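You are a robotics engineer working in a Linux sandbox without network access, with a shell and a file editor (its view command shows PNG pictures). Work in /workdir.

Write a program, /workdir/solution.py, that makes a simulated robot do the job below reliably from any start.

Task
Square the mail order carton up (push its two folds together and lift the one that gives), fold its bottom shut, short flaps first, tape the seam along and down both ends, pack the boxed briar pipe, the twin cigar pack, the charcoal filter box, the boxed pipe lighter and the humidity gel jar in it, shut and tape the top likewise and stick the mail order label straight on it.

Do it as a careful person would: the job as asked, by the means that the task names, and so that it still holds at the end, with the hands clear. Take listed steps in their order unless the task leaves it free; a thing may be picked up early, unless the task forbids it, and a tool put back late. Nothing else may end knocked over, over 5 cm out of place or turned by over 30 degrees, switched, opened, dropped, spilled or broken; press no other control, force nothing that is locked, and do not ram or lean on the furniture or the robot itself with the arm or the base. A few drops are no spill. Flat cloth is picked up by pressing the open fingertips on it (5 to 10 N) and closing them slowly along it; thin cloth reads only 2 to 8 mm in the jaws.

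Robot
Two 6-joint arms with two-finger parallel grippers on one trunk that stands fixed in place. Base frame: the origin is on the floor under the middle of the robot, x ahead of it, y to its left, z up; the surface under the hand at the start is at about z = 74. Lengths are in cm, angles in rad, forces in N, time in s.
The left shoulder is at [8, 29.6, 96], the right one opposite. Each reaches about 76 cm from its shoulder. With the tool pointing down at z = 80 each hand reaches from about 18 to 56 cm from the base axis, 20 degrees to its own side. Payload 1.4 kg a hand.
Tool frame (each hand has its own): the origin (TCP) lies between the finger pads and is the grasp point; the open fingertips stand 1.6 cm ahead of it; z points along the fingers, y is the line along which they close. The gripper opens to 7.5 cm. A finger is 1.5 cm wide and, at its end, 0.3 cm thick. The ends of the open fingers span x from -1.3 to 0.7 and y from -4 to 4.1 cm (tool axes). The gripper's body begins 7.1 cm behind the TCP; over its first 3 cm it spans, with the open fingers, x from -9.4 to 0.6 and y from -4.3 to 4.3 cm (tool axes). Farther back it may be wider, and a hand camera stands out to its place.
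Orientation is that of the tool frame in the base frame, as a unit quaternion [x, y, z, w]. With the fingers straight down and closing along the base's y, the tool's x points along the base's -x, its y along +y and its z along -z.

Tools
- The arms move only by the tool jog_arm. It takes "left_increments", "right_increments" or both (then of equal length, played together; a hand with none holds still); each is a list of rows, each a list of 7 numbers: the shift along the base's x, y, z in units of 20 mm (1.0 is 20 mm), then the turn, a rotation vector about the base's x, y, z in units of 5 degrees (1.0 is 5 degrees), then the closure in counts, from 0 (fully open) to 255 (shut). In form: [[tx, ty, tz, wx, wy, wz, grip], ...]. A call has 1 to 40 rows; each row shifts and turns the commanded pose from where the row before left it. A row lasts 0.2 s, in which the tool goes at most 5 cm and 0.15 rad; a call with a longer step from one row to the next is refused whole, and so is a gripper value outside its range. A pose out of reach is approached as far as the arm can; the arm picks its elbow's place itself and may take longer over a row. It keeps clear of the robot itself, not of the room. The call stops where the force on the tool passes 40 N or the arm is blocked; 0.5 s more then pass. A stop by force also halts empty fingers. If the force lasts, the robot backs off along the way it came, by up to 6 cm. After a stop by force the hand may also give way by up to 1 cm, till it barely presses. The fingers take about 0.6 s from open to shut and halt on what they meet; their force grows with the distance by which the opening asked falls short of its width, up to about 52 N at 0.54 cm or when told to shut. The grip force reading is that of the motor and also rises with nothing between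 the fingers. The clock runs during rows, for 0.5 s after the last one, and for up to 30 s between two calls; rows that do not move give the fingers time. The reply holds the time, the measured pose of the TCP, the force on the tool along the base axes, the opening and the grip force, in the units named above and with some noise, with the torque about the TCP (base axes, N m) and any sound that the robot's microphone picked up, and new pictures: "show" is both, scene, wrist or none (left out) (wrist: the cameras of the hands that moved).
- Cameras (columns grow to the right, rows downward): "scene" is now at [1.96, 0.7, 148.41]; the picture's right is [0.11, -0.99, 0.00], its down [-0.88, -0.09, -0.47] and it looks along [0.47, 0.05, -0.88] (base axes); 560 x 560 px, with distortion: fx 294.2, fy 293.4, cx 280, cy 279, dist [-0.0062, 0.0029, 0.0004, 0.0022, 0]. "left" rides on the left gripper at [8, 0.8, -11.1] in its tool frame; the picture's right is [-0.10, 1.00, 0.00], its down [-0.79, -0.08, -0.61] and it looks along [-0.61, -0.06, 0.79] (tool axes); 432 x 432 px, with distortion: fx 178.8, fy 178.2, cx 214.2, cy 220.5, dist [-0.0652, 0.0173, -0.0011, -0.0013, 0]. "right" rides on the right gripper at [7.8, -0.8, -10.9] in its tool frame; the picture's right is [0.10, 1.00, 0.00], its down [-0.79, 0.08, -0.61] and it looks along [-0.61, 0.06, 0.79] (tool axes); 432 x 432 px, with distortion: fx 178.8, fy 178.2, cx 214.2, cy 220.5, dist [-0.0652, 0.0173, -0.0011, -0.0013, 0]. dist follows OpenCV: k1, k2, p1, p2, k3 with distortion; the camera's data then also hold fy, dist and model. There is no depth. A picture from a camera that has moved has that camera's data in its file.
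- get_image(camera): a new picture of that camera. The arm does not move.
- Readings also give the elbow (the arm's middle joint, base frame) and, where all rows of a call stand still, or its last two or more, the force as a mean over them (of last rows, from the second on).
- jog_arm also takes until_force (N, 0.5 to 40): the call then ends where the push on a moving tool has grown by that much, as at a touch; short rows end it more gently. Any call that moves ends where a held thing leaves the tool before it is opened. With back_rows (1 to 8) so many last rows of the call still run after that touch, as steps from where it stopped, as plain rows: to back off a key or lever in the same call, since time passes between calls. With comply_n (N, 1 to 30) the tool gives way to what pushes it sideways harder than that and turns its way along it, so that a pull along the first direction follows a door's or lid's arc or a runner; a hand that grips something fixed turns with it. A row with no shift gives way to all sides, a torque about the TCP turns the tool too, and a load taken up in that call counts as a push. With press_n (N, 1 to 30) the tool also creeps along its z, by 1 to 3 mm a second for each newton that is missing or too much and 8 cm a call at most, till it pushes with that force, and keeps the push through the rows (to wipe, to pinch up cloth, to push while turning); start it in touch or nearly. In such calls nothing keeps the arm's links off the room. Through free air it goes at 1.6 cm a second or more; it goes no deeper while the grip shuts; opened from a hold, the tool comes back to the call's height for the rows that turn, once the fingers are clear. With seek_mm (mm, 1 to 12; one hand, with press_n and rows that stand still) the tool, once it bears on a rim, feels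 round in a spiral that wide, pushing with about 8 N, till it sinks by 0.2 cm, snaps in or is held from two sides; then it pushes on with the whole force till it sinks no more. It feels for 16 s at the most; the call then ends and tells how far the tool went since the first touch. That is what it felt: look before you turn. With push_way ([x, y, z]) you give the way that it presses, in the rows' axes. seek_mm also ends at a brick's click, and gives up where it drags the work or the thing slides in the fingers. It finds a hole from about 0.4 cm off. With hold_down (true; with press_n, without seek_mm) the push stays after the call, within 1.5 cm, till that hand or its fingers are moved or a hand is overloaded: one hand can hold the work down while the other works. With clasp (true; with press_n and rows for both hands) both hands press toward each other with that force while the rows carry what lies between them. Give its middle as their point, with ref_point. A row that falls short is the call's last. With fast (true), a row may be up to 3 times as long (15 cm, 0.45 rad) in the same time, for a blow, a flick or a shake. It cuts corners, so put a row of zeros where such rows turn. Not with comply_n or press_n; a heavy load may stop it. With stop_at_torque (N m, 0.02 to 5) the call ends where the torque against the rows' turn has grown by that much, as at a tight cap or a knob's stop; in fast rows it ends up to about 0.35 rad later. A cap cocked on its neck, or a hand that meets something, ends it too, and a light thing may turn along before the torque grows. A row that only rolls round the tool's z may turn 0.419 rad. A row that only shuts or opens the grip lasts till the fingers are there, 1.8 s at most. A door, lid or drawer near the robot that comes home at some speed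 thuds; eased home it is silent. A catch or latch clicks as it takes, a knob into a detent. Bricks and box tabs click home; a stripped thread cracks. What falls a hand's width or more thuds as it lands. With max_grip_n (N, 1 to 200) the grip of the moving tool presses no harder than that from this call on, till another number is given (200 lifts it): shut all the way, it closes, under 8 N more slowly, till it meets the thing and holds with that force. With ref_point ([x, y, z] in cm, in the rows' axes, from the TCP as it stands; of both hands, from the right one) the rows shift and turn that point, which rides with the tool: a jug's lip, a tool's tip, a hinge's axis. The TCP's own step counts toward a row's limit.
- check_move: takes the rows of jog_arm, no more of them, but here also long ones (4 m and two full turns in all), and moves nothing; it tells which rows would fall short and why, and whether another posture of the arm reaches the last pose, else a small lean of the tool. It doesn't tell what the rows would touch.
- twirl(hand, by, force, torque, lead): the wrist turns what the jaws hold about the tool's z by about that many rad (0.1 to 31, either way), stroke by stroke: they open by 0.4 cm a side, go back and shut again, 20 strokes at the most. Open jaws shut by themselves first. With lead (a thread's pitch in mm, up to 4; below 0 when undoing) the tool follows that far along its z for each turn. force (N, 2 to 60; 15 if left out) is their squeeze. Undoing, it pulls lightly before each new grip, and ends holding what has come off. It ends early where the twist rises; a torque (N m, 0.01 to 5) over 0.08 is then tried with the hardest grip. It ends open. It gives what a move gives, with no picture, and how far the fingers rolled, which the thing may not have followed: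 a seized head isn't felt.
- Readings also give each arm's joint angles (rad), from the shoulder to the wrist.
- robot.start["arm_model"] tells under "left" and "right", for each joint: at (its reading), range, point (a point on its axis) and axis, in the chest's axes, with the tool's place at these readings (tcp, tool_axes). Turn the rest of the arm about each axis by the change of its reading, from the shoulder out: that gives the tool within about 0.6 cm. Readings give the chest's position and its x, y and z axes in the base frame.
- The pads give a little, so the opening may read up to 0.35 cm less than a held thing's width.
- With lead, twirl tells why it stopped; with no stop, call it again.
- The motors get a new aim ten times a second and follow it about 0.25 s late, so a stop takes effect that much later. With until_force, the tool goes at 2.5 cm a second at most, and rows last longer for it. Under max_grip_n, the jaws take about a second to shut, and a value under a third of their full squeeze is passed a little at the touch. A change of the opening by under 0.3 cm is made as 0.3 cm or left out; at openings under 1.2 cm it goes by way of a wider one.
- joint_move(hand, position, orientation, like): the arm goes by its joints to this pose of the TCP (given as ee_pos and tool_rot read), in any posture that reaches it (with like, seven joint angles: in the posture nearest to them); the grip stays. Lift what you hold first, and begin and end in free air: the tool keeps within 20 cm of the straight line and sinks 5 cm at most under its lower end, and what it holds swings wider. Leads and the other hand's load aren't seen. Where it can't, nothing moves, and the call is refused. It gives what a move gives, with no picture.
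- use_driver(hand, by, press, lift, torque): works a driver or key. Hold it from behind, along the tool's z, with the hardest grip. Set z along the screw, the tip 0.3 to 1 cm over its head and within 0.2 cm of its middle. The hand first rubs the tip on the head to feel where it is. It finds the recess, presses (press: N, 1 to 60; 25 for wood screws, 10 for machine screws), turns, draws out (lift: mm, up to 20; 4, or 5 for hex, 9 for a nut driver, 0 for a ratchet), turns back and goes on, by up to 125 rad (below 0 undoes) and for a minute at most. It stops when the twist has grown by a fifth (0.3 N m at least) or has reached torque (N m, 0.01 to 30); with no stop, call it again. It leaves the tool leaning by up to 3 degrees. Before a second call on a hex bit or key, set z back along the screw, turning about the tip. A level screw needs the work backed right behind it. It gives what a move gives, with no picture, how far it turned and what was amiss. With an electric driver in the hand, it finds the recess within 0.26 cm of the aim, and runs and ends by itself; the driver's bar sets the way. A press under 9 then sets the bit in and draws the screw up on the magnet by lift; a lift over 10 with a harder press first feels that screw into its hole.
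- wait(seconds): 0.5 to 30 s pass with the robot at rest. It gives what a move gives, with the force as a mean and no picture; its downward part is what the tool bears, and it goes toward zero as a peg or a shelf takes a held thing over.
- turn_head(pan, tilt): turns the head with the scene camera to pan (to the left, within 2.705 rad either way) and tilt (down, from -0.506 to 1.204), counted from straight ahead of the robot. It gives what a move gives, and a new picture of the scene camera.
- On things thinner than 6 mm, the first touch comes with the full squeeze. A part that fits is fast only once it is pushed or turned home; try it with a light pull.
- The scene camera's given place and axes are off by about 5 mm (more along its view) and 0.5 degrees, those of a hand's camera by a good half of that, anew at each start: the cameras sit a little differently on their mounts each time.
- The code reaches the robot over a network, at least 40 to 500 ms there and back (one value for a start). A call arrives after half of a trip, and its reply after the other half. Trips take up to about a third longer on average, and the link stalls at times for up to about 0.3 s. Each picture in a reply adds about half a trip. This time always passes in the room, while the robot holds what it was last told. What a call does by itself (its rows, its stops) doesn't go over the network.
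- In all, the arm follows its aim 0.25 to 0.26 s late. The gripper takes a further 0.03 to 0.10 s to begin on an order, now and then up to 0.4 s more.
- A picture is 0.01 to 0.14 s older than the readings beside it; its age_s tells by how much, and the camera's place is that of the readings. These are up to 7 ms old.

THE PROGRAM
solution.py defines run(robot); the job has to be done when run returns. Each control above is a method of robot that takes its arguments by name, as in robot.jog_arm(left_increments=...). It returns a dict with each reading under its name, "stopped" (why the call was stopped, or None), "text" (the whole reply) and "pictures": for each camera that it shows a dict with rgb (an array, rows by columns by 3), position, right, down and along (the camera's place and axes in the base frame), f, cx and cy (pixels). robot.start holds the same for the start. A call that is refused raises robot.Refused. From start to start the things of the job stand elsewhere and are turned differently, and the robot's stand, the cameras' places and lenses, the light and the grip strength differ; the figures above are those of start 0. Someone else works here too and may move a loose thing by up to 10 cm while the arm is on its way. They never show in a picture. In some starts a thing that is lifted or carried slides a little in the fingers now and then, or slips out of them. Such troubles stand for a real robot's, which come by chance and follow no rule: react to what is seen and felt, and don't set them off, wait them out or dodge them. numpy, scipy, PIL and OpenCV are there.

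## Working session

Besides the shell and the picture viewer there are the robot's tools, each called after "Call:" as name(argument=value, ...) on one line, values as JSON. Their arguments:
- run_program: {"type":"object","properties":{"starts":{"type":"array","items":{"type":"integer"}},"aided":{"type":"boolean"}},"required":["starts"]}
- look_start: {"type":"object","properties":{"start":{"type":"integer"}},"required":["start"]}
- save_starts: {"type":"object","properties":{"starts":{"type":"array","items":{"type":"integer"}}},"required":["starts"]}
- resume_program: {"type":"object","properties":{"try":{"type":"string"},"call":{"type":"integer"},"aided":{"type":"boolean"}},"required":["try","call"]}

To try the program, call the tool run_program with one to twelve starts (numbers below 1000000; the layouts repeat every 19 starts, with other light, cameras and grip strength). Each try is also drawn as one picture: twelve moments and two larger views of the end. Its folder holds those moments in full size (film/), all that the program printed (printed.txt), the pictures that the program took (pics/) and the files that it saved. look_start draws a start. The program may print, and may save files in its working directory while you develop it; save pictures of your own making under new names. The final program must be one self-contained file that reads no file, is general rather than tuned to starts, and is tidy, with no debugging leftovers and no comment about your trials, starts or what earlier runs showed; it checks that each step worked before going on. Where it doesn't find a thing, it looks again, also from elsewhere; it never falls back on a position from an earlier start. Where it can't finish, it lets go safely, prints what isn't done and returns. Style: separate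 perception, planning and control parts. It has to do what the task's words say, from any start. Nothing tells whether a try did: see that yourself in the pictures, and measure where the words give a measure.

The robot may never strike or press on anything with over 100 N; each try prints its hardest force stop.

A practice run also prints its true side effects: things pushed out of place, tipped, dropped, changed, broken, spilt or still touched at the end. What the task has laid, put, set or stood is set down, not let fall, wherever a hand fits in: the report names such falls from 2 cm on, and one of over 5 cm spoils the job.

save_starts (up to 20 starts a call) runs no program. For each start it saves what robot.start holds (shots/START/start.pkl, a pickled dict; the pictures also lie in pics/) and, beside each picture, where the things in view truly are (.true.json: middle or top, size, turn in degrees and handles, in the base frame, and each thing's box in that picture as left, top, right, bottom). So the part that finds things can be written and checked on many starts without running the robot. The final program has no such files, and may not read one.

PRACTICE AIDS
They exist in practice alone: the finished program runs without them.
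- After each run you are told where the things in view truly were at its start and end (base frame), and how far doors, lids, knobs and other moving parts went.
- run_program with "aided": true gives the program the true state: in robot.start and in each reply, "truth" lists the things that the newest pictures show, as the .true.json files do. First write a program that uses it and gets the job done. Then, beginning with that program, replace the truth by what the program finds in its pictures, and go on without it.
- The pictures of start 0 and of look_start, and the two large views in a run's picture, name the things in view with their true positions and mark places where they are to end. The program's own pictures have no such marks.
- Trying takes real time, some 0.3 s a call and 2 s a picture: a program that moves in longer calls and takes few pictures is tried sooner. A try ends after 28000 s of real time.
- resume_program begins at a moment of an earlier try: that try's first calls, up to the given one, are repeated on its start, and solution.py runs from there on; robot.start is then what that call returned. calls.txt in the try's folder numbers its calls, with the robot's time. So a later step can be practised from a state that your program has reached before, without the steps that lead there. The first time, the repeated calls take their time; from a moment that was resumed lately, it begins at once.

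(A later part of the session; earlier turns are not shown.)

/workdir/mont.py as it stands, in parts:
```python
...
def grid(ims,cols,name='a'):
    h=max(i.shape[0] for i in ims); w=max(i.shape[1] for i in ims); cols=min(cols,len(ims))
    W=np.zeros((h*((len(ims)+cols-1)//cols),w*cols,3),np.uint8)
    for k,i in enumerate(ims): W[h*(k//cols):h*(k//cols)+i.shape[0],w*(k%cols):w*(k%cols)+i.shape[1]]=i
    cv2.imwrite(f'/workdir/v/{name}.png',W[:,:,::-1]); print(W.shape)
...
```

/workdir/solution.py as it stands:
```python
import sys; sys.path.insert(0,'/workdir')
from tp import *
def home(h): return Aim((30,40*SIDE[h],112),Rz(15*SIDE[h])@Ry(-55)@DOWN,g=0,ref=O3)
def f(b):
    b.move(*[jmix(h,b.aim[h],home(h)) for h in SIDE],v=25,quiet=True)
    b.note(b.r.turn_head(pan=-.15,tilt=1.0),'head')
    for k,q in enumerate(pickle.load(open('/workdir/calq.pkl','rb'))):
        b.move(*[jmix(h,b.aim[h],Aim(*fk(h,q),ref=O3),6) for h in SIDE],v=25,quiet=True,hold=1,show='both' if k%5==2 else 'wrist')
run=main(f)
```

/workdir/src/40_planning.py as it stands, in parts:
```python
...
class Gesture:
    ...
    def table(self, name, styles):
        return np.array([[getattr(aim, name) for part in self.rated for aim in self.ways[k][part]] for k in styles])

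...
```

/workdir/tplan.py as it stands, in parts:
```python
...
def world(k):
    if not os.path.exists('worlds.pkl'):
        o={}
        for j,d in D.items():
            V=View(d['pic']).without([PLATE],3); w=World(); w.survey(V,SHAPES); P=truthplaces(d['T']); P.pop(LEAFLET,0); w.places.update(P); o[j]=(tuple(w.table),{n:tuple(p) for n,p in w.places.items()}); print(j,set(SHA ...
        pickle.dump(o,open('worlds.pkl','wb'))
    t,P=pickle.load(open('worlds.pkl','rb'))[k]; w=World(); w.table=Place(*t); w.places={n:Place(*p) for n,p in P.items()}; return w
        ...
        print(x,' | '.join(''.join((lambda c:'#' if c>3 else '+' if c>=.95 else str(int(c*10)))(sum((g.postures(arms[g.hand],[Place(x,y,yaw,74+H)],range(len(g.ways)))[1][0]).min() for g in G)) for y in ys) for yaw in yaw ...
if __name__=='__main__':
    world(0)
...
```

```bash
cd /workdir/runs && for r in 018 020 023 024 026 028 045; do echo "=== $r"; cat ${r}_start9/solution.py; done
```

```text
=== 018
import sys; sys.path.insert(0,'/workdir')
from dv import *
def f(b):
    c=np.array([37,3.4,74]); F=Rz(-8); u=F@-Y; v=F@X
    L,R=b.aim['left'],b.aim['right']; d=unit(42*u+3*Z)
    for P in (19,22,25,28):
        b.move(L.but(F=P*d-4*Z),R.but(F=-P*d+1.5*Z),v=5,tag=f'P{P}',hold=5); b.angles()
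        if b.T['left wall']['now']>5: break
    b.pic('scene'); b.wait(2); b.angles(); b.show('left'); b.show('right'); b.pic('left'); b.pic('right')
run=main(f,(17,6))
=== 020
import sys; sys.path.insert(0,'/workdir')
from dv import *
def f(b):
    c=np.array([37,3.4,74]); F=Rz(-8); u=F@-Y; v=F@X
    L,R=b.aim['left'],b.aim['right']
    def st(th,P,s=0,r=15.8):
        l=c+(s-12.5)*u; rr=c+(s+12.5)*u+r*(cosd(th)*u+sind(th)*Z)+.5*Z+.3*(sind(th)*u-cosd(th)*Z); d=unit(rr-l)
        return L.but(p=l,F=P*d-(P*d[2]+1.5)*Z),R.but(p=rr,F=-P*d)
    for seg in ([(20,16),(30,8),(40,6),(50,5),(60,5)],[(70,4),(80,4),(90,3),(100,3),(108,3)]):
        S=[st(*a) for a in seg]; b.move([a[0] for a in S],[a[1] for a in S],v=8,tag=f'th{seg[-1][0]}'); b.angles()
    L=b.aim['left'].but(F=O3); top=c-6*u+17.3*Z
    b.move([L.by(-3*u+3*Z),L.by(-10*u+10*Z),L.by(-10*u+22*Z),L.but(p=top+4*Z)],v=25,tag='over'); b.angles()
    b.move(L.but(p=top,F=-4*Z),v=5,tag='ontop',show='scene'); b.angles()
    R=b.aim['right'].but(F=O3)
    b.move(right=[R.by(8*u+4*Z),R.by(20*u+8*Z)],tag='leave',show='scene'); b.angles()
run=main(f,(18,8))
=== 023
import sys; sys.path.insert(0,'/workdir')
from dv import *
def pinch(p,tilt,yaw=0,g=None):
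    F=Rz(yaw); return Aim(p,frame(F@(sind(tilt)*X-cosd(tilt)*Z),F@-Y),g=g,ref=(0,0,-1))
def f(b):
    c=np.array([37.5,6.7,74]); F=Rz(-9); u=F@-Y; v=F@X
    L,R=b.aim['left'],b.aim['right']
    b.move(L.by(4*Y+14*Z),[R.by(6*u-.5*Z),R.by(13*u-Z),R.by(16*u+8*Z)],v=6,tag='letgo',hold=10,show='scene'); b.angles()
    t=b.T['carton']; c=np.array(t['centre']); yaw=t['yaw']+90; F=Rz(yaw); u=F@-Y; v=F@X
    th=b.T['right wall']['now']; h=17*sind(th); print(c,th)
    E=c+(8.5*cosd(th)+1)*u-13.55*v+h*Z
    a=pinch(E+.8*Z,55,yaw,g=0)
    b.move(right=[pinch(E+12*Z+12*u,45,yaw,g=0),a.by(-6*a.R[:,2]+Z)],v=20,w=40,tag='pre',show='both'); b.angles()
    b.move(right=a,v=6,tag='in',show='wrist'); b.angles()
    b.move(right=a.but(g=255).by(2.5*Z+.5*v),v=3,hold=3,tag='shut',show='scene',max_grip_n=30); b.angles()
    b.load['right']=(1.1,np.array([0,0,8.]))
    P=np.array([31,-3,100.5])
    b.move(right=pinch((E+P)/2+3*Z,30,yaw),v=8,tag='half',show='scene'); b.angles()
    b.move(right=pinch(P+3*Z,14,0),v=8,tag='up',show='scene'); b.angles()
    b.load['right']=None
    b.move(right=pinch(P+.6*Z-X,9,0),v=4,tag='down',show='scene'); b.angles()
    b.move(right=pinch(P+.6*Z-X,9,0,g=100),hold=3,tag='open'); b.angles()
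    b.move(right=[pinch(P+6*Z-X,22,0),pinch(P+8*Z-22*Y,25,0)],tag='off',show='scene'); b.angles()
run=main(f,(21,14))
=== 024
import sys; sys.path.insert(0,'/workdir')
from dv import *
def f(b):
    W=np.array([44.4,-6,92.7]); yaw=-3; F=Rz(yaw); u=F@-Y; v=F@X
    a=pinch(W+5*u+8.5*Z,3,yaw,g=0,skew=-30)
    b.move(right=[a.by(5*Z+5*u),a],v=10,tag='in'); 
    b.move(right=a.but(g=255),hold=7,tag='shut',show='scene'); b.angles()
    H=W-8.5*v-12.5*u
    def fork(p,F=O3,beta=50): return Aim(p,clasp('left',O3,85,yaw=yaw,beta=beta).R@Rz(180),F,0,ref=(-.5,0,1.6))
    def arc(al,r): return H+r*(sind(al)*u+cosd(al)*Z)
    b.move([fork(H-18*u+4*v+6*Z),fork(H-13*u+4*v+5*Z)],tag='pre',show='scene'); b.angles()
    b.move([fork(H-6*u+2*v+5*Z,1*u),fork(H-.5*u+5*Z,3*u)],v=5,tag='sq',show='scene'); b.angles()
    for al in(15,30,60,90):
        b.move(fork(arc(al,6),3*(cosd(al)*u-sind(al)*Z),beta=50+al/9),v=4,tag=f'f{al}',show='scene'); b.angles()
    b.move(fork(arc(60,9),beta=60),v=4,tag='ease',show='scene'); b.angles()
    b.move(fork(arc(10,12)),v=6,tag='off',show='scene'); b.angles()
    b.wait(5); b.pic('scene'); b.angles()
run=main(f,(23,23))
=== 026
import sys; sys.path.insert(0,'/workdir')
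from dv import *
def f(b):
    yaw=-4; F=Rz(yaw); u=F@-Y; v=F@X
    H=np.array([36.5,6.8,92.7])+1.5*v; h='left'
    def arc(al,r): return H+r*(sind(al)*u+cosd(al)*Z)
    def nor(al): return cosd(al)*u-sind(al)*Z
    a=b.aim['right']
    def go(al,P,r=7,tag=''):
        b.move(fork(h,arc(al,r),P*nor(al),yaw=yaw,psi=80),a.but(F=-max(0,P*cosd(al)-1)*u),v=4,tag=tag or f'f{al:.0f}',show='scene',quiet=True); b.show(h,f'{al:.0f}'); b.angles()
    b.move([fork(h,arc(-15,12),yaw=yaw,psi=78),fork(h,arc(-20,7.5),yaw=yaw,psi=80)],tag='pre')
    al=0
    for k in range(9):
        act=b.T['left bottom flap']['now']
        al=min(act+16,92) if not DRY else min(k*12,92)
        go(al,5)
        if al>=92: break
    go(30,0,11,'off'); b.wait(5); b.pic('scene'); b.angles()
    go(45,0,7); go(70,3); go(90,4); go(110,4,6.5); go(70,0,8); go(30,0,11,'off'); b.wait(5); b.pic('scene'); b.angles()
run=main(f,(24,35))
=== 028
import sys; sys.path.insert(0,'/workdir')
from dv import *
def f(b):
    C=np.array([36.7,5.15,92.7]); yaw=-6; u=Rz(yaw)@-Y; v=Rz(yaw)@X
    def look(): b.pic('scene'); b.angles()
    a=nip('left',C+8.6*v-8.5*u+8.5*Z,2,yaw,g=60,skew=-45)
    b.move([b.aim['left'].by(7*Z),a.by(4*Z-4*u).but(R=Ry(-12)@a.R),a],b.aim['right'].by(6*Z+3*u),v=12,tag='in')
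    b.move(a.but(g=255),hold=4,tag='shut',show='scene'); b.angles()
    # carry to the middle
    C=np.array([38,-1,92.7]); yaw=0; u=-Y; v=X
    a=nip('left',C+8.6*v-8.5*u+8.5*Z,2,yaw,skew=-45)
    b.move([b.aim['left'].by(Z),a.by(Z),a],b.aim['right'].by(6*u),v=8,tag='carry',show='scene'); b.angles()
    Cn,yw,u,v=box(b)
    if not DRY: C=Cn; yaw=yw
    else: u=-Y; v=X
    H=C+12.6*u
    def arc(H,n,al,r): return H+r*(sind(al)*n+cosd(al)*Z)
    def nor(n,al): return cosd(al)*n-sind(al)*Z
    def A(al,P,r=6.8): return fork('right',arc(H,-u,al,r),P*nor(-u,al),yaw=yaw,psi=80,tilt=np.interp(al,[80,135],[40,18]))
    def anc(n,al,P): return a.but(F=-n*P*cosd(al)*(al<90))
    b.move(right=[A(-20,0,12),A(-20,0,7.5)],tag='pre')
    for al in(20,50,90,115,140):
        b.move(anc(-u,al,4),A(al,4),v=5,tag=f's{al}',show='scene',quiet=True); b.show('right'); b.angles()
    b.move(right=[A(110,1),A(80,0),A(30,0,11)],tag='off',show='scene'); b.angles()
    H=C-8.6*v+6*u+.3*Z
    def N(al,P,r=6.8): return Aim(arc(H,v,al,r),Rz(yaw+20)@Ry(-25)@DOWN,P*nor(v,al),255,ref=(-.5,0,1.6))
    b.move(right=[N(-10,0,13),N(-22,0,7.5)],tag='pre')
    for al in(20,45,70,90,110):
        b.move(anc(v,al,6),N(al,6),v=5,tag=f'n{al}',show='scene',quiet=True); b.show('right'); b.angles()
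    b.move(right=[N(70,0),N(30,0,8)],tag='off',show='scene'); b.angles()
run=main(f,(27,74))
=== 045
import sys; sys.path.insert(0,'/workdir')
from dv import *; import hand
def f(b):
    B=Bx((38,-12,92.7),10)
    a=nip('left',B.P(-8.5,8.6,8.5),2,B.yaw,skew=-45)
    b.move(right=jmix('right',b.aim['right'],Aim((36,-40,98),Rz(50)@Ry(-45)@DOWN,ref=O3)),tag='aside')
    b.move([b.aim['left'].by(Z),a.by(Z),a],v=8,tag='carry',show='scene'); b.angles()
    b.move(a.but(g=120),hold=3,quiet=True)
    b.move([a.by(B.D(-6,0,4)),B.near(0,60,out=7,skew=-70).by(3*Z)],tag='over',show='scene'); b.angles()
    B=seen(b,B); K=B.obs(left=70,right=70)
    N=lambda *a,**k:B.near(*a,skew=-70,**k)
    b.move([N(0,out=5),N(0)],v=8,tag='in'); b.move(N(0,255),hold=4,tag='shut',show='scene'); b.angles()
    Br=lambda ut,z,F=0:B.bridge('right',ut,4.4,z,F,slew=-10)
    b.move(right=[*jmix('right',b.aim['right'],Br(8,12)),Br(-7.4,9),Br(-7.4,4)],tag='bridge',show='both',obs=K); b.angles()
    b.move(right=Br(-7.4,1.5,6),v=5,tag='press',show='scene'); b.angles()
    b.move(right=Br(-7.4,0,9),v=5,tag='press',show='both'); b.angles()
    for al in(20,40,55):
        b.move(N(al,D=5),v=5,tag=f'n{al}',show='scene'); b.angles()
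    b.move(right=[Br(-7.4,4),Br(-6,12)],v=8,tag='off',show='scene'); b.angles()
    b.move(N(72,D=5),v=5,tag='n72',show='scene'); b.angles()
    W=lambda *a,**k:ramp(B,*a,**k)
    b.move(right=[*jmix('right',b.aim['right'],W(0,5,0,35,3,d=2).by(4*Z)),W(0,5,0,35,3,d=2)],tag='ramp',show='scene'); b.angles()
    for al,F,t,s in((10,8,35,3),(30,10,35,3),(50,10,30,2.5),(70,9,30,1.5),(90,9,30,1.5)):
        b.move(right=W(al,5,F,t,s),v=5,tag=f'f{al}',show='scene'); b.angles()
run=main(f,(28,84))
```

```bash
cd /workdir/runs && for r in 046 048 049 051 053 054; do echo "=== $r"; cat ${r}_start9/solution.py; done; cat ../tp.py
```

```text
=== 046
import sys; sys.path.insert(0,'/workdir')
from tp import *
def f(b):
    B=Bx((38.2,-11.8,92.7),8)
    N=lambda *a,**k:B.near(*a,skew=-70,**k)
    W=lambda *a,**k:ramp(B,*a,**k)
    b.move(right=[W(60,5,2,30,1.5),W(40,5,0,30,1.5,d=2)],v=8,tag='off',show='scene'); b.angles()
    b.move(right=jmix('right',b.aim['right'],Aim((36,-40,98),Rz(30)@Ry(-45)@DOWN,ref=O3)),tag='aside',quiet=True)
    way=[N(42),N(42).by(1.2*Z)]; B=Bx((42,-9,92.7),52)
    b.move(way+[N(42).by(1.2*Z),N(42)],v=8,tag='turn',show='scene'); b.angles()
    b.move(N(40,150),hold=3,quiet=True); b.move([N(40,out=5),N(40,out=5).by(8*Z)],tag='out',show='scene'); b.angles()
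    B=seen(b,B); K=B.obs(left=85,right=85,near=38,far=48)
    S=lambda z,F=0,v=0:ski(B,-6.5,v,z,F,lean=-20)
    b.move([*jmix('left',b.aim['left'],S(11,v=-.5)),S(8,v=-.5)],tag='ski',show='scene',obs=K); b.angles()
    for z,F in((5,6),(3,13),(1,20),(.3,24)):
        b.move(S(z,F,-.5*z/6),v=5,tag='press',show='scene'); b.angles()
    fetch(b,np.array([32,-47.]),2,np.array([31,-49.]),28)
    T=Tp(b,B.C+.2*Z,B.yaw); T.off=O3
    b.move(right=jmix('right',b.aim['right'],T.A(20,-2,90),6),tag='ready',show='both')
    if not DRY: T.go(T.A(17,-5,90),'near')
run=main(f,(45,104))
=== 048
import sys; sys.path.insert(0,'/workdir')
from tp import *
def f(b):
    B=Bx((42.7,-9.0,92.7),52)
    b.move([ski2(B,-6.5,-3,.3,22)],v=5,tag='press',show='scene'); b.angles()
    B=seen(b,B); T=Tp(b,B.C+.2*Z,B.yaw); T.off=B.D(0,.3,.3); A,go=T.A,T.go
    if DRY: go=lambda W,tag,v=4:b.move(right=W,tag=tag)
    go([A(13.9,-6,90),A(13.7,-6,90,7)],'wall')
    go(A(13.7,-3,90,7,-2),'up')
    go(A(13.7,-.5,90,6,-2),'up')
    go([A(13.7,.3,90,3,-1),A(13.5,1.6,90,1),A(12,1.6,90,0),A(11.7,1.2,90,0,8)],'edge')
    go(A(3,1.2,80,1,9),'top')
    b.move([ski2(B,-6.5,-2,.5),ski2(B,-6.5,-2,3),back(B,-3,6,3),back(B,-2,6,.3),back(B,-2,6,.2,20)],tag='back',show='scene'); b.angles()
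    go([A(-2,1.2,70,1,9),A(-8,1.2,50,1,9)],'top')
    go(A(-11.7,1.2,38,.7,9),'top')
    go([A(-12,1.2,36,0,2),A(-13.6,1,35,0,0),A(-13.9,-.5,35,-1,0)],'edge')
    go(A(-13.7,-.7,35,-6,0),'wall')
    go(A(-13.7,-3,35,-7,1),'down')
    go(A(-13.7,-6,35,-7,1),'down')
    go(A(-13.7,-6,50,-6,0),'tilt')
    go(A(-13.7,-6,65,-5,0),'tilt')
    go([A(-13.7,-6,55),A(-17,-5,50),A(-17,5,50)],'off',8)
    go([A(0,10,70),A(19,6,90)],'aside',12)
    b.move([back(B,-2,6,.3),back(B,-2,8,6)],tag='up',quiet=True)
    h=Aim(B.P(-24,3,1),Rz(-40)@Ry(-20)@DOWN,ref=O3); b.move(jmix('left',b.aim['left'],h.by(6*Z))+[h],tag='look',quiet=True,show='both'); b.angles(); print(tapes(b))
run=main(f,(46,127))
=== 049
import sys; sys.path.insert(0,'/workdir')
from tp import *
def f(b):
    B=Bx((42.7,-9.0,92.7),52)
    b.move([ski2(B,-6.5,-3,.3,22,tilt=32)],v=5,tag='press',show='scene'); b.angles()
    B=seen(b,B); T=Tp(b,B.C+.2*Z,B.yaw); T.off=B.D(0,0,.3); A,go=T.A,T.go
    if DRY: go=lambda W,tag,v=4:b.move(right=W,tag=tag)
    go([A(13.9,-6.5,90),A(13.7,-6.5,90,7),A(13.7,-3,90,7,-1),A(13.7,-1.5,90,6,-1),A(13.9,-1,90,1,-1),A(13.9,2,90),A(11.5,2,90),A(11.3,1.2,90,0,8),A(3,1.2,80,1,9)],'top')
    b.move([ski2(B,-6.5,-3,.5),ski2(B,-6.5,-2,3),back(B,-3,6,3),back(B,-2,6,.3),back(B,-2,6,.2,20)],tag='back')
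    T.off=B.D(0,1,.3)
    go([A(-2,1.2,70,1,9),A(-8,1.2,50,1,9),A(-11.5,1.2,40,.7,9)],'top')
    go([A(-11.8,1.2,38,0,1),A(-14.6,1,38,0,0),A(-14.6,-2.5,38,0,0)],'edge')
    go(A(-13.7,-3,38,-6,1),'wall')
    go(A(-13.7,-6.5,38,-7,1),'down')
    go(A(-13.7,-6.5,50,-6,0),'tilt')
    go(A(-13.7,-6.5,65,-5,0),'tilt')
    go([A(-13.7,-6.5,55),A(-17,-5,50),A(-17,5,50)],'off',8)
    Fl=T.G; c2=np.array([31,-49.])
    b.move(right=[A(-8,8,60),*jmix('right',A(-8,8,60),Fl.lying(c2,28,up=14),6)],tag='park',quiet=True)
    b.move(right=Fl.lying(c2,28),v=8,quiet=True); b.load['right']=None
    b.move(right=Fl.lying(c2,28),quiet=True); b.move(right=Fl.lying(c2,28,0),hold=3,quiet=True)
    b.move([back(B,-2,6,.3),back(B,-6,9,6)],Fl.lying(c2,28,up=12),tag='up',quiet=True,show='scene')
    c=np.array([43,-9,87.6]); H=lambda psi,P=0,gap=0,z=87.6,g=None,be=25:hug((*c[:2],z),psi,P,gap,-15,be,g)
    l,r=H(90,0,7,g=0)
    b.move(jmix('left',b.aim['left'],l),jmix('right',b.aim['right'],r),tag='hug',show='both')
    b.move(*pairs([H(90),H(90,6)]),v=6,tag='align',show='scene'); b.angles()
    b.move(*pairs([H(90),H(90,0,3,g=110),H(20,0,3,be=20),H(20,be=20),H(20,8,be=20)]),v=8,w=45,tag='hug',show='scene'); b.angles()
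    b.move(*pairs([H(20,8,z=90,be=20),H(40,8,z=94),H(65,8,z=94.5),H(90,8,z=92.5),H(110,8,z=88.5,be=20),H(110,8,z=86.5,be=20)]),v=8,tag='roll',show='scene'); b.angles()
    b.move(*pairs([H(110,z=86.5,be=20),H(110,0,3,z=86.5,be=20),H(65,0,3),H(20,0,3,be=20),H(20,be=20),H(20,8,be=20)]),v=8,w=45,tag='hug',show='scene'); b.angles()
    b.move(*pairs([H(20,8,z=90,be=20),H(40,8,z=91),H(65,8,z=90),H(90,8,z=87),H(110,8,z=81.5,be=20),H(110,8,z=79.2,be=20)]),v=8,tag='roll',show='scene'); b.angles()
    b.move(*pairs([H(110,z=79.2,be=20),H(110,0,3,z=80,be=20),H(90,0,6,z=90)]),tag='off',show='scene'); b.angles()
run=main(f,(46,127))
=== 051
import sys; sys.path.insert(0,'/workdir')
from tp import *
def f(b):
    B=Bx((42.5,-9.1,92.7),52); K=B.obs(near=90,far=90,left=90,right=90)
    def tw(B,z,gap=0): return [Aim(B.P(0,8.7+gap,z),Rz(-15)@Ry(-25)@Rx(-45)@DOWN,g=255),Aim(B.P(-10,-8.7-gap,z),Rz(20)@Ry(-20)@Rx(35)@DOWN,g=255)]
    l,r=tw(B,3,3)
    b.move(jmix('left',b.aim['left'],l),jmix('right',b.aim['right'],r),tag='over',obs=K)
    b.move(*pairs([tw(B,-2,3),tw(B,-2)]),v=8,tag='touch',obs=K)
    B=Bx((38,-9,92.7),22)
    b.move(*tw(B,-2),v=6,tag='turn',show='scene'); b.angles()
    B=seen(b,B); K=B.obs(near=90,far=90,left=90,right=90)
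    H=lambda *a,**k:tongs(B,*a,hy=(B.yaw,B.yaw),lean=(5,35),**k)
    b.move(*pairs([tw(B,-2,2),tw(B,4,2),H(-5,97,0,3),H(-5,84.8,0,3),H(-5,84.8),H(-5,84.8,11)]),v=12,tag='clasp',show='scene'); b.angles()
    way=[H(-2,90,11)]; B=Bx((36,-12,92.7),8)
    b.move(*pairs(way+[H(0,93,11)]),v=6,tag='hang',show='scene'); b.angles()
    b.pic('scene'); b.angles()
    for W in([(0,88.2)],[(4,88.4),(8,88)],[(11,86.8),(13.5,85.3)],[(7,85.3),(7,81.7)]):
        b.move(*pairs([H(*x,11) for x in W]),v=6,tag='roll',show='scene'); b.angles()
    b.move(*pairs([H(7,81.7),H(7,82,0,3),H(0,95,0,6)]),tag='off',show='scene'); b.angles()
run=main(f,(49,144))
=== 053
import sys; sys.path.insert(0,'/workdir')
from tp import *
def f(b):
    B=Bx((42.5,-9.1,92.7),52); K=B.obs(near=90,far=90,left=90,right=90)
    b.move(jmix('left',b.aim['left'],Aim((36,28,95),Ry(-30)@DOWN)),quiet=True); d=Rz(-8)@X; p=np.array([48.9,-35.1,82])-3.5*d
    b.move(right=jmix('right',b.aim['right'],flat(p-4*d+2*Z,-8,30,130),6),tag='before')
    b.move(right=[flat(p,-8,30),flat(p,-8,30,255)],v=5,hold=4,tag='shut',show='both'); lab(b)
    for x,z in((.7,2),(1.8,4),(3,6),(4,8),(5,11)):
        b.move(right=flat(p+x*d+z*Z,-8,35),v=4,tag='peel',show='both'); lab(b); print(b.T['label feeder']['centre'],b.rep['right_force'])
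    b.move(right=[flat(p+2*d+20*Z,-8,25),flat(B.P(-3.5,4.2,9),-38,25)],tag='over',show='both'); lab(b)
    b.move(right=flat(B.P(-3,4.2,4),-38,33),v=4,tag='down',show='both'); lab(b)
    b.move(right=flat(B.P(-3.5,4.2,1.8),-38,33),v=4,tag='down',show='both'); lab(b)
    b.move(right=flat(B.P(-3.5,4.2,2.2),-38,33,200),hold=4,tag='open',show='both'); lab(b)
    b.move(right=flat(B.P(-8,4.2,4),-38,33),v=4,tag='out',show='both'); lab(b)
    W=lambda u,z,F=0:flat(B.P(u,4.2,z),-38,55,255,F=-F*Z,skew=15)
    b.move(right=[W(-8,6),W(4,6),W(4,.2),W(4,.2,7)],tag='press',show='both'); lab(b)
    b.move(right=[W(-5,.2,7),W(-5,.2),W(-9,6)],v=5,tag='wipe',show='both'); lab(b); B=seen(b,B)
    def tw(B,z,gap=0): return [Aim(B.P(0,8.7+gap,z),Rz(-15)@Ry(-25)@Rx(-45)@DOWN,g=255),Aim(B.P(-10,-8.7-gap,z),Rz(20)@Ry(-20)@Rx(35)@DOWN,g=255)]
    l,r=tw(B,3,3)
    b.move(right=jmix('right',b.aim['right'],r),quiet=True); b.move(jmix('left',b.aim['left'],l),quiet=True)
    b.move(*pairs([tw(B,-2,3),tw(B,-2)]),v=8,quiet=True)
    B=Bx((38,-9,92.7),22)
    b.move(*tw(B,-2),v=6,tag='turn',show='scene',quiet=True); b.angles()
    B=seen(b,B)
    H=lambda *a,**k:tongs(B,*a,hy=(B.yaw,B.yaw),lean=(5,35),**k)
    b.move(*pairs([tw(B,-2,2),tw(B,4,2),H(-5,97,0,3),H(-5,84.8,0,3),H(-5,84.8),H(-5,84.8,11)]),v=12,quiet=True)
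    way=[H(-2,90,11)]; B=Bx((38,-12,92.7),8)
    b.move(*pairs(way+[H(0,93,11),H(0,88.5,11)]),v=6,tag='hang',show='scene',quiet=True); b.angles(); lab(b)
    b.move(*pairs([H(0,88.5),H(0,88.5,0,2),H(0,82.7,0,2),H(0,82.7),H(0,82.7,9)]),v=8,tag='clasp',show='scene'); b.angles()
    for W in([(1,85.5),(2,88)],[(3,86),(2,84)],[(0,82)]):
        b.move(*pairs([H(*x,9) for x in W]),v=5,tag='roll',show='scene',quiet=True); b.angles()
    b.move(*pairs([H(0,82),H(0,82,0,3),H(0,95,0,6)]),tag='off',show='scene',quiet=True); b.angles()
run=main(f,(49,144))
=== 054
import sys; sys.path.insert(0,'/workdir')
from tp import *
def f(b):
    B=Bx((42.5,-9.1,92.7),52); K=B.obs(near=90,far=90,left=90,right=90)
    def tw(B,z,gap=0): return [Aim(B.P(0,8.7+gap,z),Rz(-15)@Ry(-25)@Rx(-45)@DOWN,g=255),Aim(B.P(-10,-8.7-gap,z),Rz(20)@Ry(-20)@Rx(35)@DOWN,g=255)]
    l,r=tw(B,3,3)
    b.move(right=jmix('right',b.aim['right'],r),quiet=True); b.move(jmix('left',b.aim['left'],l),quiet=True)
    b.move(*pairs([tw(B,-2,3),tw(B,-2)]),v=8,quiet=True)
    B=Bx((38,-9,92.7),22)
    b.move(*tw(B,-2),v=6,tag='turn',show='scene',quiet=True); b.angles()
    B=seen(b,B)
    H=lambda *a,**k:tongs(B,*a,hy=(B.yaw,B.yaw),lean=(5,35),**k)
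    b.move(*pairs([tw(B,-2,2),tw(B,4,2),H(-5,97,0,3),H(-5,84.8,0,3),H(-5,84.8),H(-5,84.8,11)]),v=12,quiet=True)
    way=[H(-2,90,11)]; B=Bx((38,-12,92.7),8)
    b.move(*pairs(way+[H(0,93,11),H(0,88.5,11)]),v=6,tag='hang',show='scene',quiet=True); b.angles(); lab(b)
    b.move(*pairs([H(0,88.5),H(0,88.5,0,2),H(0,82.7,0,2),H(0,82.7),H(0,82.7,9)]),v=8,tag='clasp',show='scene'); b.angles()
    for W in([(1,85.5),(2,88)],[(3,86),(2,84)],[(0,82)]):
        b.move(*pairs([H(*x,9) for x in W]),v=5,tag='roll',show='scene',quiet=True); b.angles()
    b.move(*pairs([H(0,82),H(0,82,0,3),H(0,95,0,6)]),tag='off',show='scene',quiet=True); b.angles()
run=main(f,(49,144))
from dv import *; import hand
class Tp:
    def __init__(s,b,C=(39.2,-8.6,92.9),yaw=4):
        s.b=b; s.C=np.array(C); s.u=Rz(yaw)@-Y; s.v=Rz(yaw)@X; s.t=90+yaw; s.G=b.mem['grip']=Grip(1,10,hx=-6); s.off=np.array([1.25,0,.2]); s.lean=-5
    def A(s,x,dz,ph,Fu=0,Fz=0,dv=0): return s.G.roller(s.C+x*s.u+dz*Z+s.off+dv*s.v,s.t,ph,-Fu*s.u-Fz*Z,lean=s.lean)
    def go(s,W,tag,v=4,**k):
        b=s.b; b.move(right=W,v=v,tag=tag,show='scene',quiet=True,**k); c,G,x=gunpose(b); d=c-s.C; F=b.push('right'); i=b.T['inside']; e=np.array(i['top'])-s.C
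        print(len(b.log)-1,tag,'roller',np.array([d@s.u,d@s.v,d[2]]),'push',np.array([F@s.u,F@s.v,F[2]]),'rot',x.round(),'box',np.array([e@s.u,e@s.v,e[2]+.8]),i['yaw'],[b.T[k+' bottom flap']['now'] for k in('front','back')],b.rep.get('heard'),b.rep['stopped'])
    def look(s):
        b=s.b; a=b.aim['right']
        b.move(right=[s.A(-17,5,50),s.A(0,10,70),s.A(25,6,100)],v=12,tag='aside',show='scene',quiet=True); print(b.rep.get('heard'))
        h=Aim(s.C-24*s.u+3*s.v+1*Z,Rz(-80)@Ry(-30)@DOWN,ref=O3); b.move(jmix('left',b.aim['left'],h.by(6*Z))+[h],tag='look',quiet=True,show='wrist')
def fetch(b,c,gy,c2,gy2):
    N=Grip(0,30); Fl=Grip(1,10,hx=-6)
    b.move(right=jmix('right',b.aim['right'],N.lying(c,gy,0,up=10)),tag='over',quiet=True)
    b.move(right=N.lying(c,gy),v=8,quiet=True); b.move(right=N.lying(c,gy,255),hold=5,tag='shut'); b.load['right']=N.load
    b.move(right=[N.lying(c,gy,up=1.5),N.lying(c2,gy2,up=1.5),N.lying(c2,gy2)],v=6,quiet=True); b.load['right']=None
    b.move(right=N.lying(c2,gy2),quiet=True); b.move(right=N.lying(c2,gy2,0),hold=3,quiet=True)
    a=N.lying(c2,gy2,up=9); b.move(right=a,tag='up',show='scene',quiet=True)
    if not DRY: c2,gy2=gun(b)
    b.move(right=jmix('right',a,Fl.lying(c2,gy2,0,up=9),6),quiet=True)
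    b.move(right=Fl.lying(c2,gy2),v=8,quiet=True); b.move(right=Fl.lying(c2,gy2,255),hold=5,tag='shut'); b.load['right']=Fl.load
    b.move(right=Fl.lying(c2,gy2,up=12),v=8,quiet=True)
```

```bash
cd /workdir && cat > tdraw.py <<'EOF'
from tplan import *
COL={PIPE:(0,140,0),CIGARS:(200,180,120),FILTERS:(40,60,220),LIGHTER:(220,0,0),JAR:(230,200,0),FLAT:(170,120,60),GUN:(255,80,0),FEEDER:(40,40,40),LEAFLET:(150,150,150)}
def top(w,extra=(),S=2.6,pts=None):
    im=np.full((int(95*S),int(150*S),3),255,np.uint8)
    px=lambda P:np.int32(np.c_[(75-P[:,1])*S,(95-P[:,0])*S])
    def poly(so,c,t=1): cv2.polylines(im,[cv2.convexHull(px(so))],True,c,t,cv2.LINE_AA)
    poly(w.table.put([TABLE_TOP])[0],(120,80,0)); poly(PLATE,(0,0,0))
    if pts is not None:
        for p in px(pts): cv2.circle(im,tuple(map(int,p)),1,(255,200,255),-1)
    for n,p in w.places.items():
        for so in p.put(SHAPES[n].bounds): poly(so,COL[n],2 if n in GOODS else 1)
    for s in(1,-1): cv2.circle(im,tuple(map(int,px(np.array([[6,30*s]]))[0])),int(55*S),(200,200,255),1)
    for so,c in extra: poly(so,c)
    return im
if __name__=='__main__':
    grid([caption(top(world(k)),str(k)) for k in range(19)],4)
EOF
sed -n 1,30p mont.py; python3 tdraw.py
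```

```text
#!/usr/bin/env python3
"""mont.py RUN [cam] [cols] [scale] [crop x0,y0,x1,y1|-] [sel a:b|i,j,k] -> v/a.png"""
import sys,glob,pickle,cv2,numpy as np
def rundir(r):
    if r=='last': return sorted(glob.glob('/workdir/runs/*'),key=lambda p:(int(p.split('/')[-1].split('_')[0])))[-1]
    return glob.glob(f'/workdir/runs/{int(r):03d}_*')[0]
def pics(r,cam=None):
    L=pickle.load(open(rundir(r)+'/log.pkl','rb')); out=[]
    for i,d in enumerate(L):
        for c,p in (d.get('pictures') or {}).items():
            if cam in(None,'all') or c==cam or (cam=='wrist' and c!='scene'): out.append((i,c,d,p))
    return out
def grid(ims,cols,name='a'):
    h=max(i.shape[0] for i in ims); w=max(i.shape[1] for i in ims); cols=min(cols,len(ims))
    W=np.zeros((h*((len(ims)+cols-1)//cols),w*cols,3),np.uint8)
    for k,i in enumerate(ims): W[h*(k//cols):h*(k//cols)+i.shape[0],w*(k%cols):w*(k%cols)+i.shape[1]]=i
    cv2.imwrite(f'/workdir/v/{name}.png',W[:,:,::-1]); print(W.shape)
def label(im,t):
    im=np.ascontiguousarray(im); cv2.putText(im,t,(3,14),0,0.5,(0,0,0),3); cv2.putText(im,t,(3,14),0,0.5,(255,255,0),1); return im
if __name__=='__main__':
    a=sys.argv[1:]+[None]*7
    P=pics(a[0],a[1]); cols=int(a[2] or 4); sc=float(a[3] or 1)
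    if a[5] and a[5]!='-':
        P=eval(f'P[{a[5]}]') if ':' in a[5] else [P[int(k)] for k in a[5].split(',')]
    ims=[]
    for i,c,d,p in P:
        im=p['rgb']
        if a[4] and a[4]!='-' and (c=='scene' or a[1]!='all'):
            x0,y0,x1,y1=map(int,a[4].split(',')); im=im[y0:y1,x0:x1]
        im=cv2.resize(im,None,fx=sc,fy=sc,interpolation=cv2.INTER_CUBIC if sc>1 else cv2.INTER_AREA)
(1235, 1560, 3)
```

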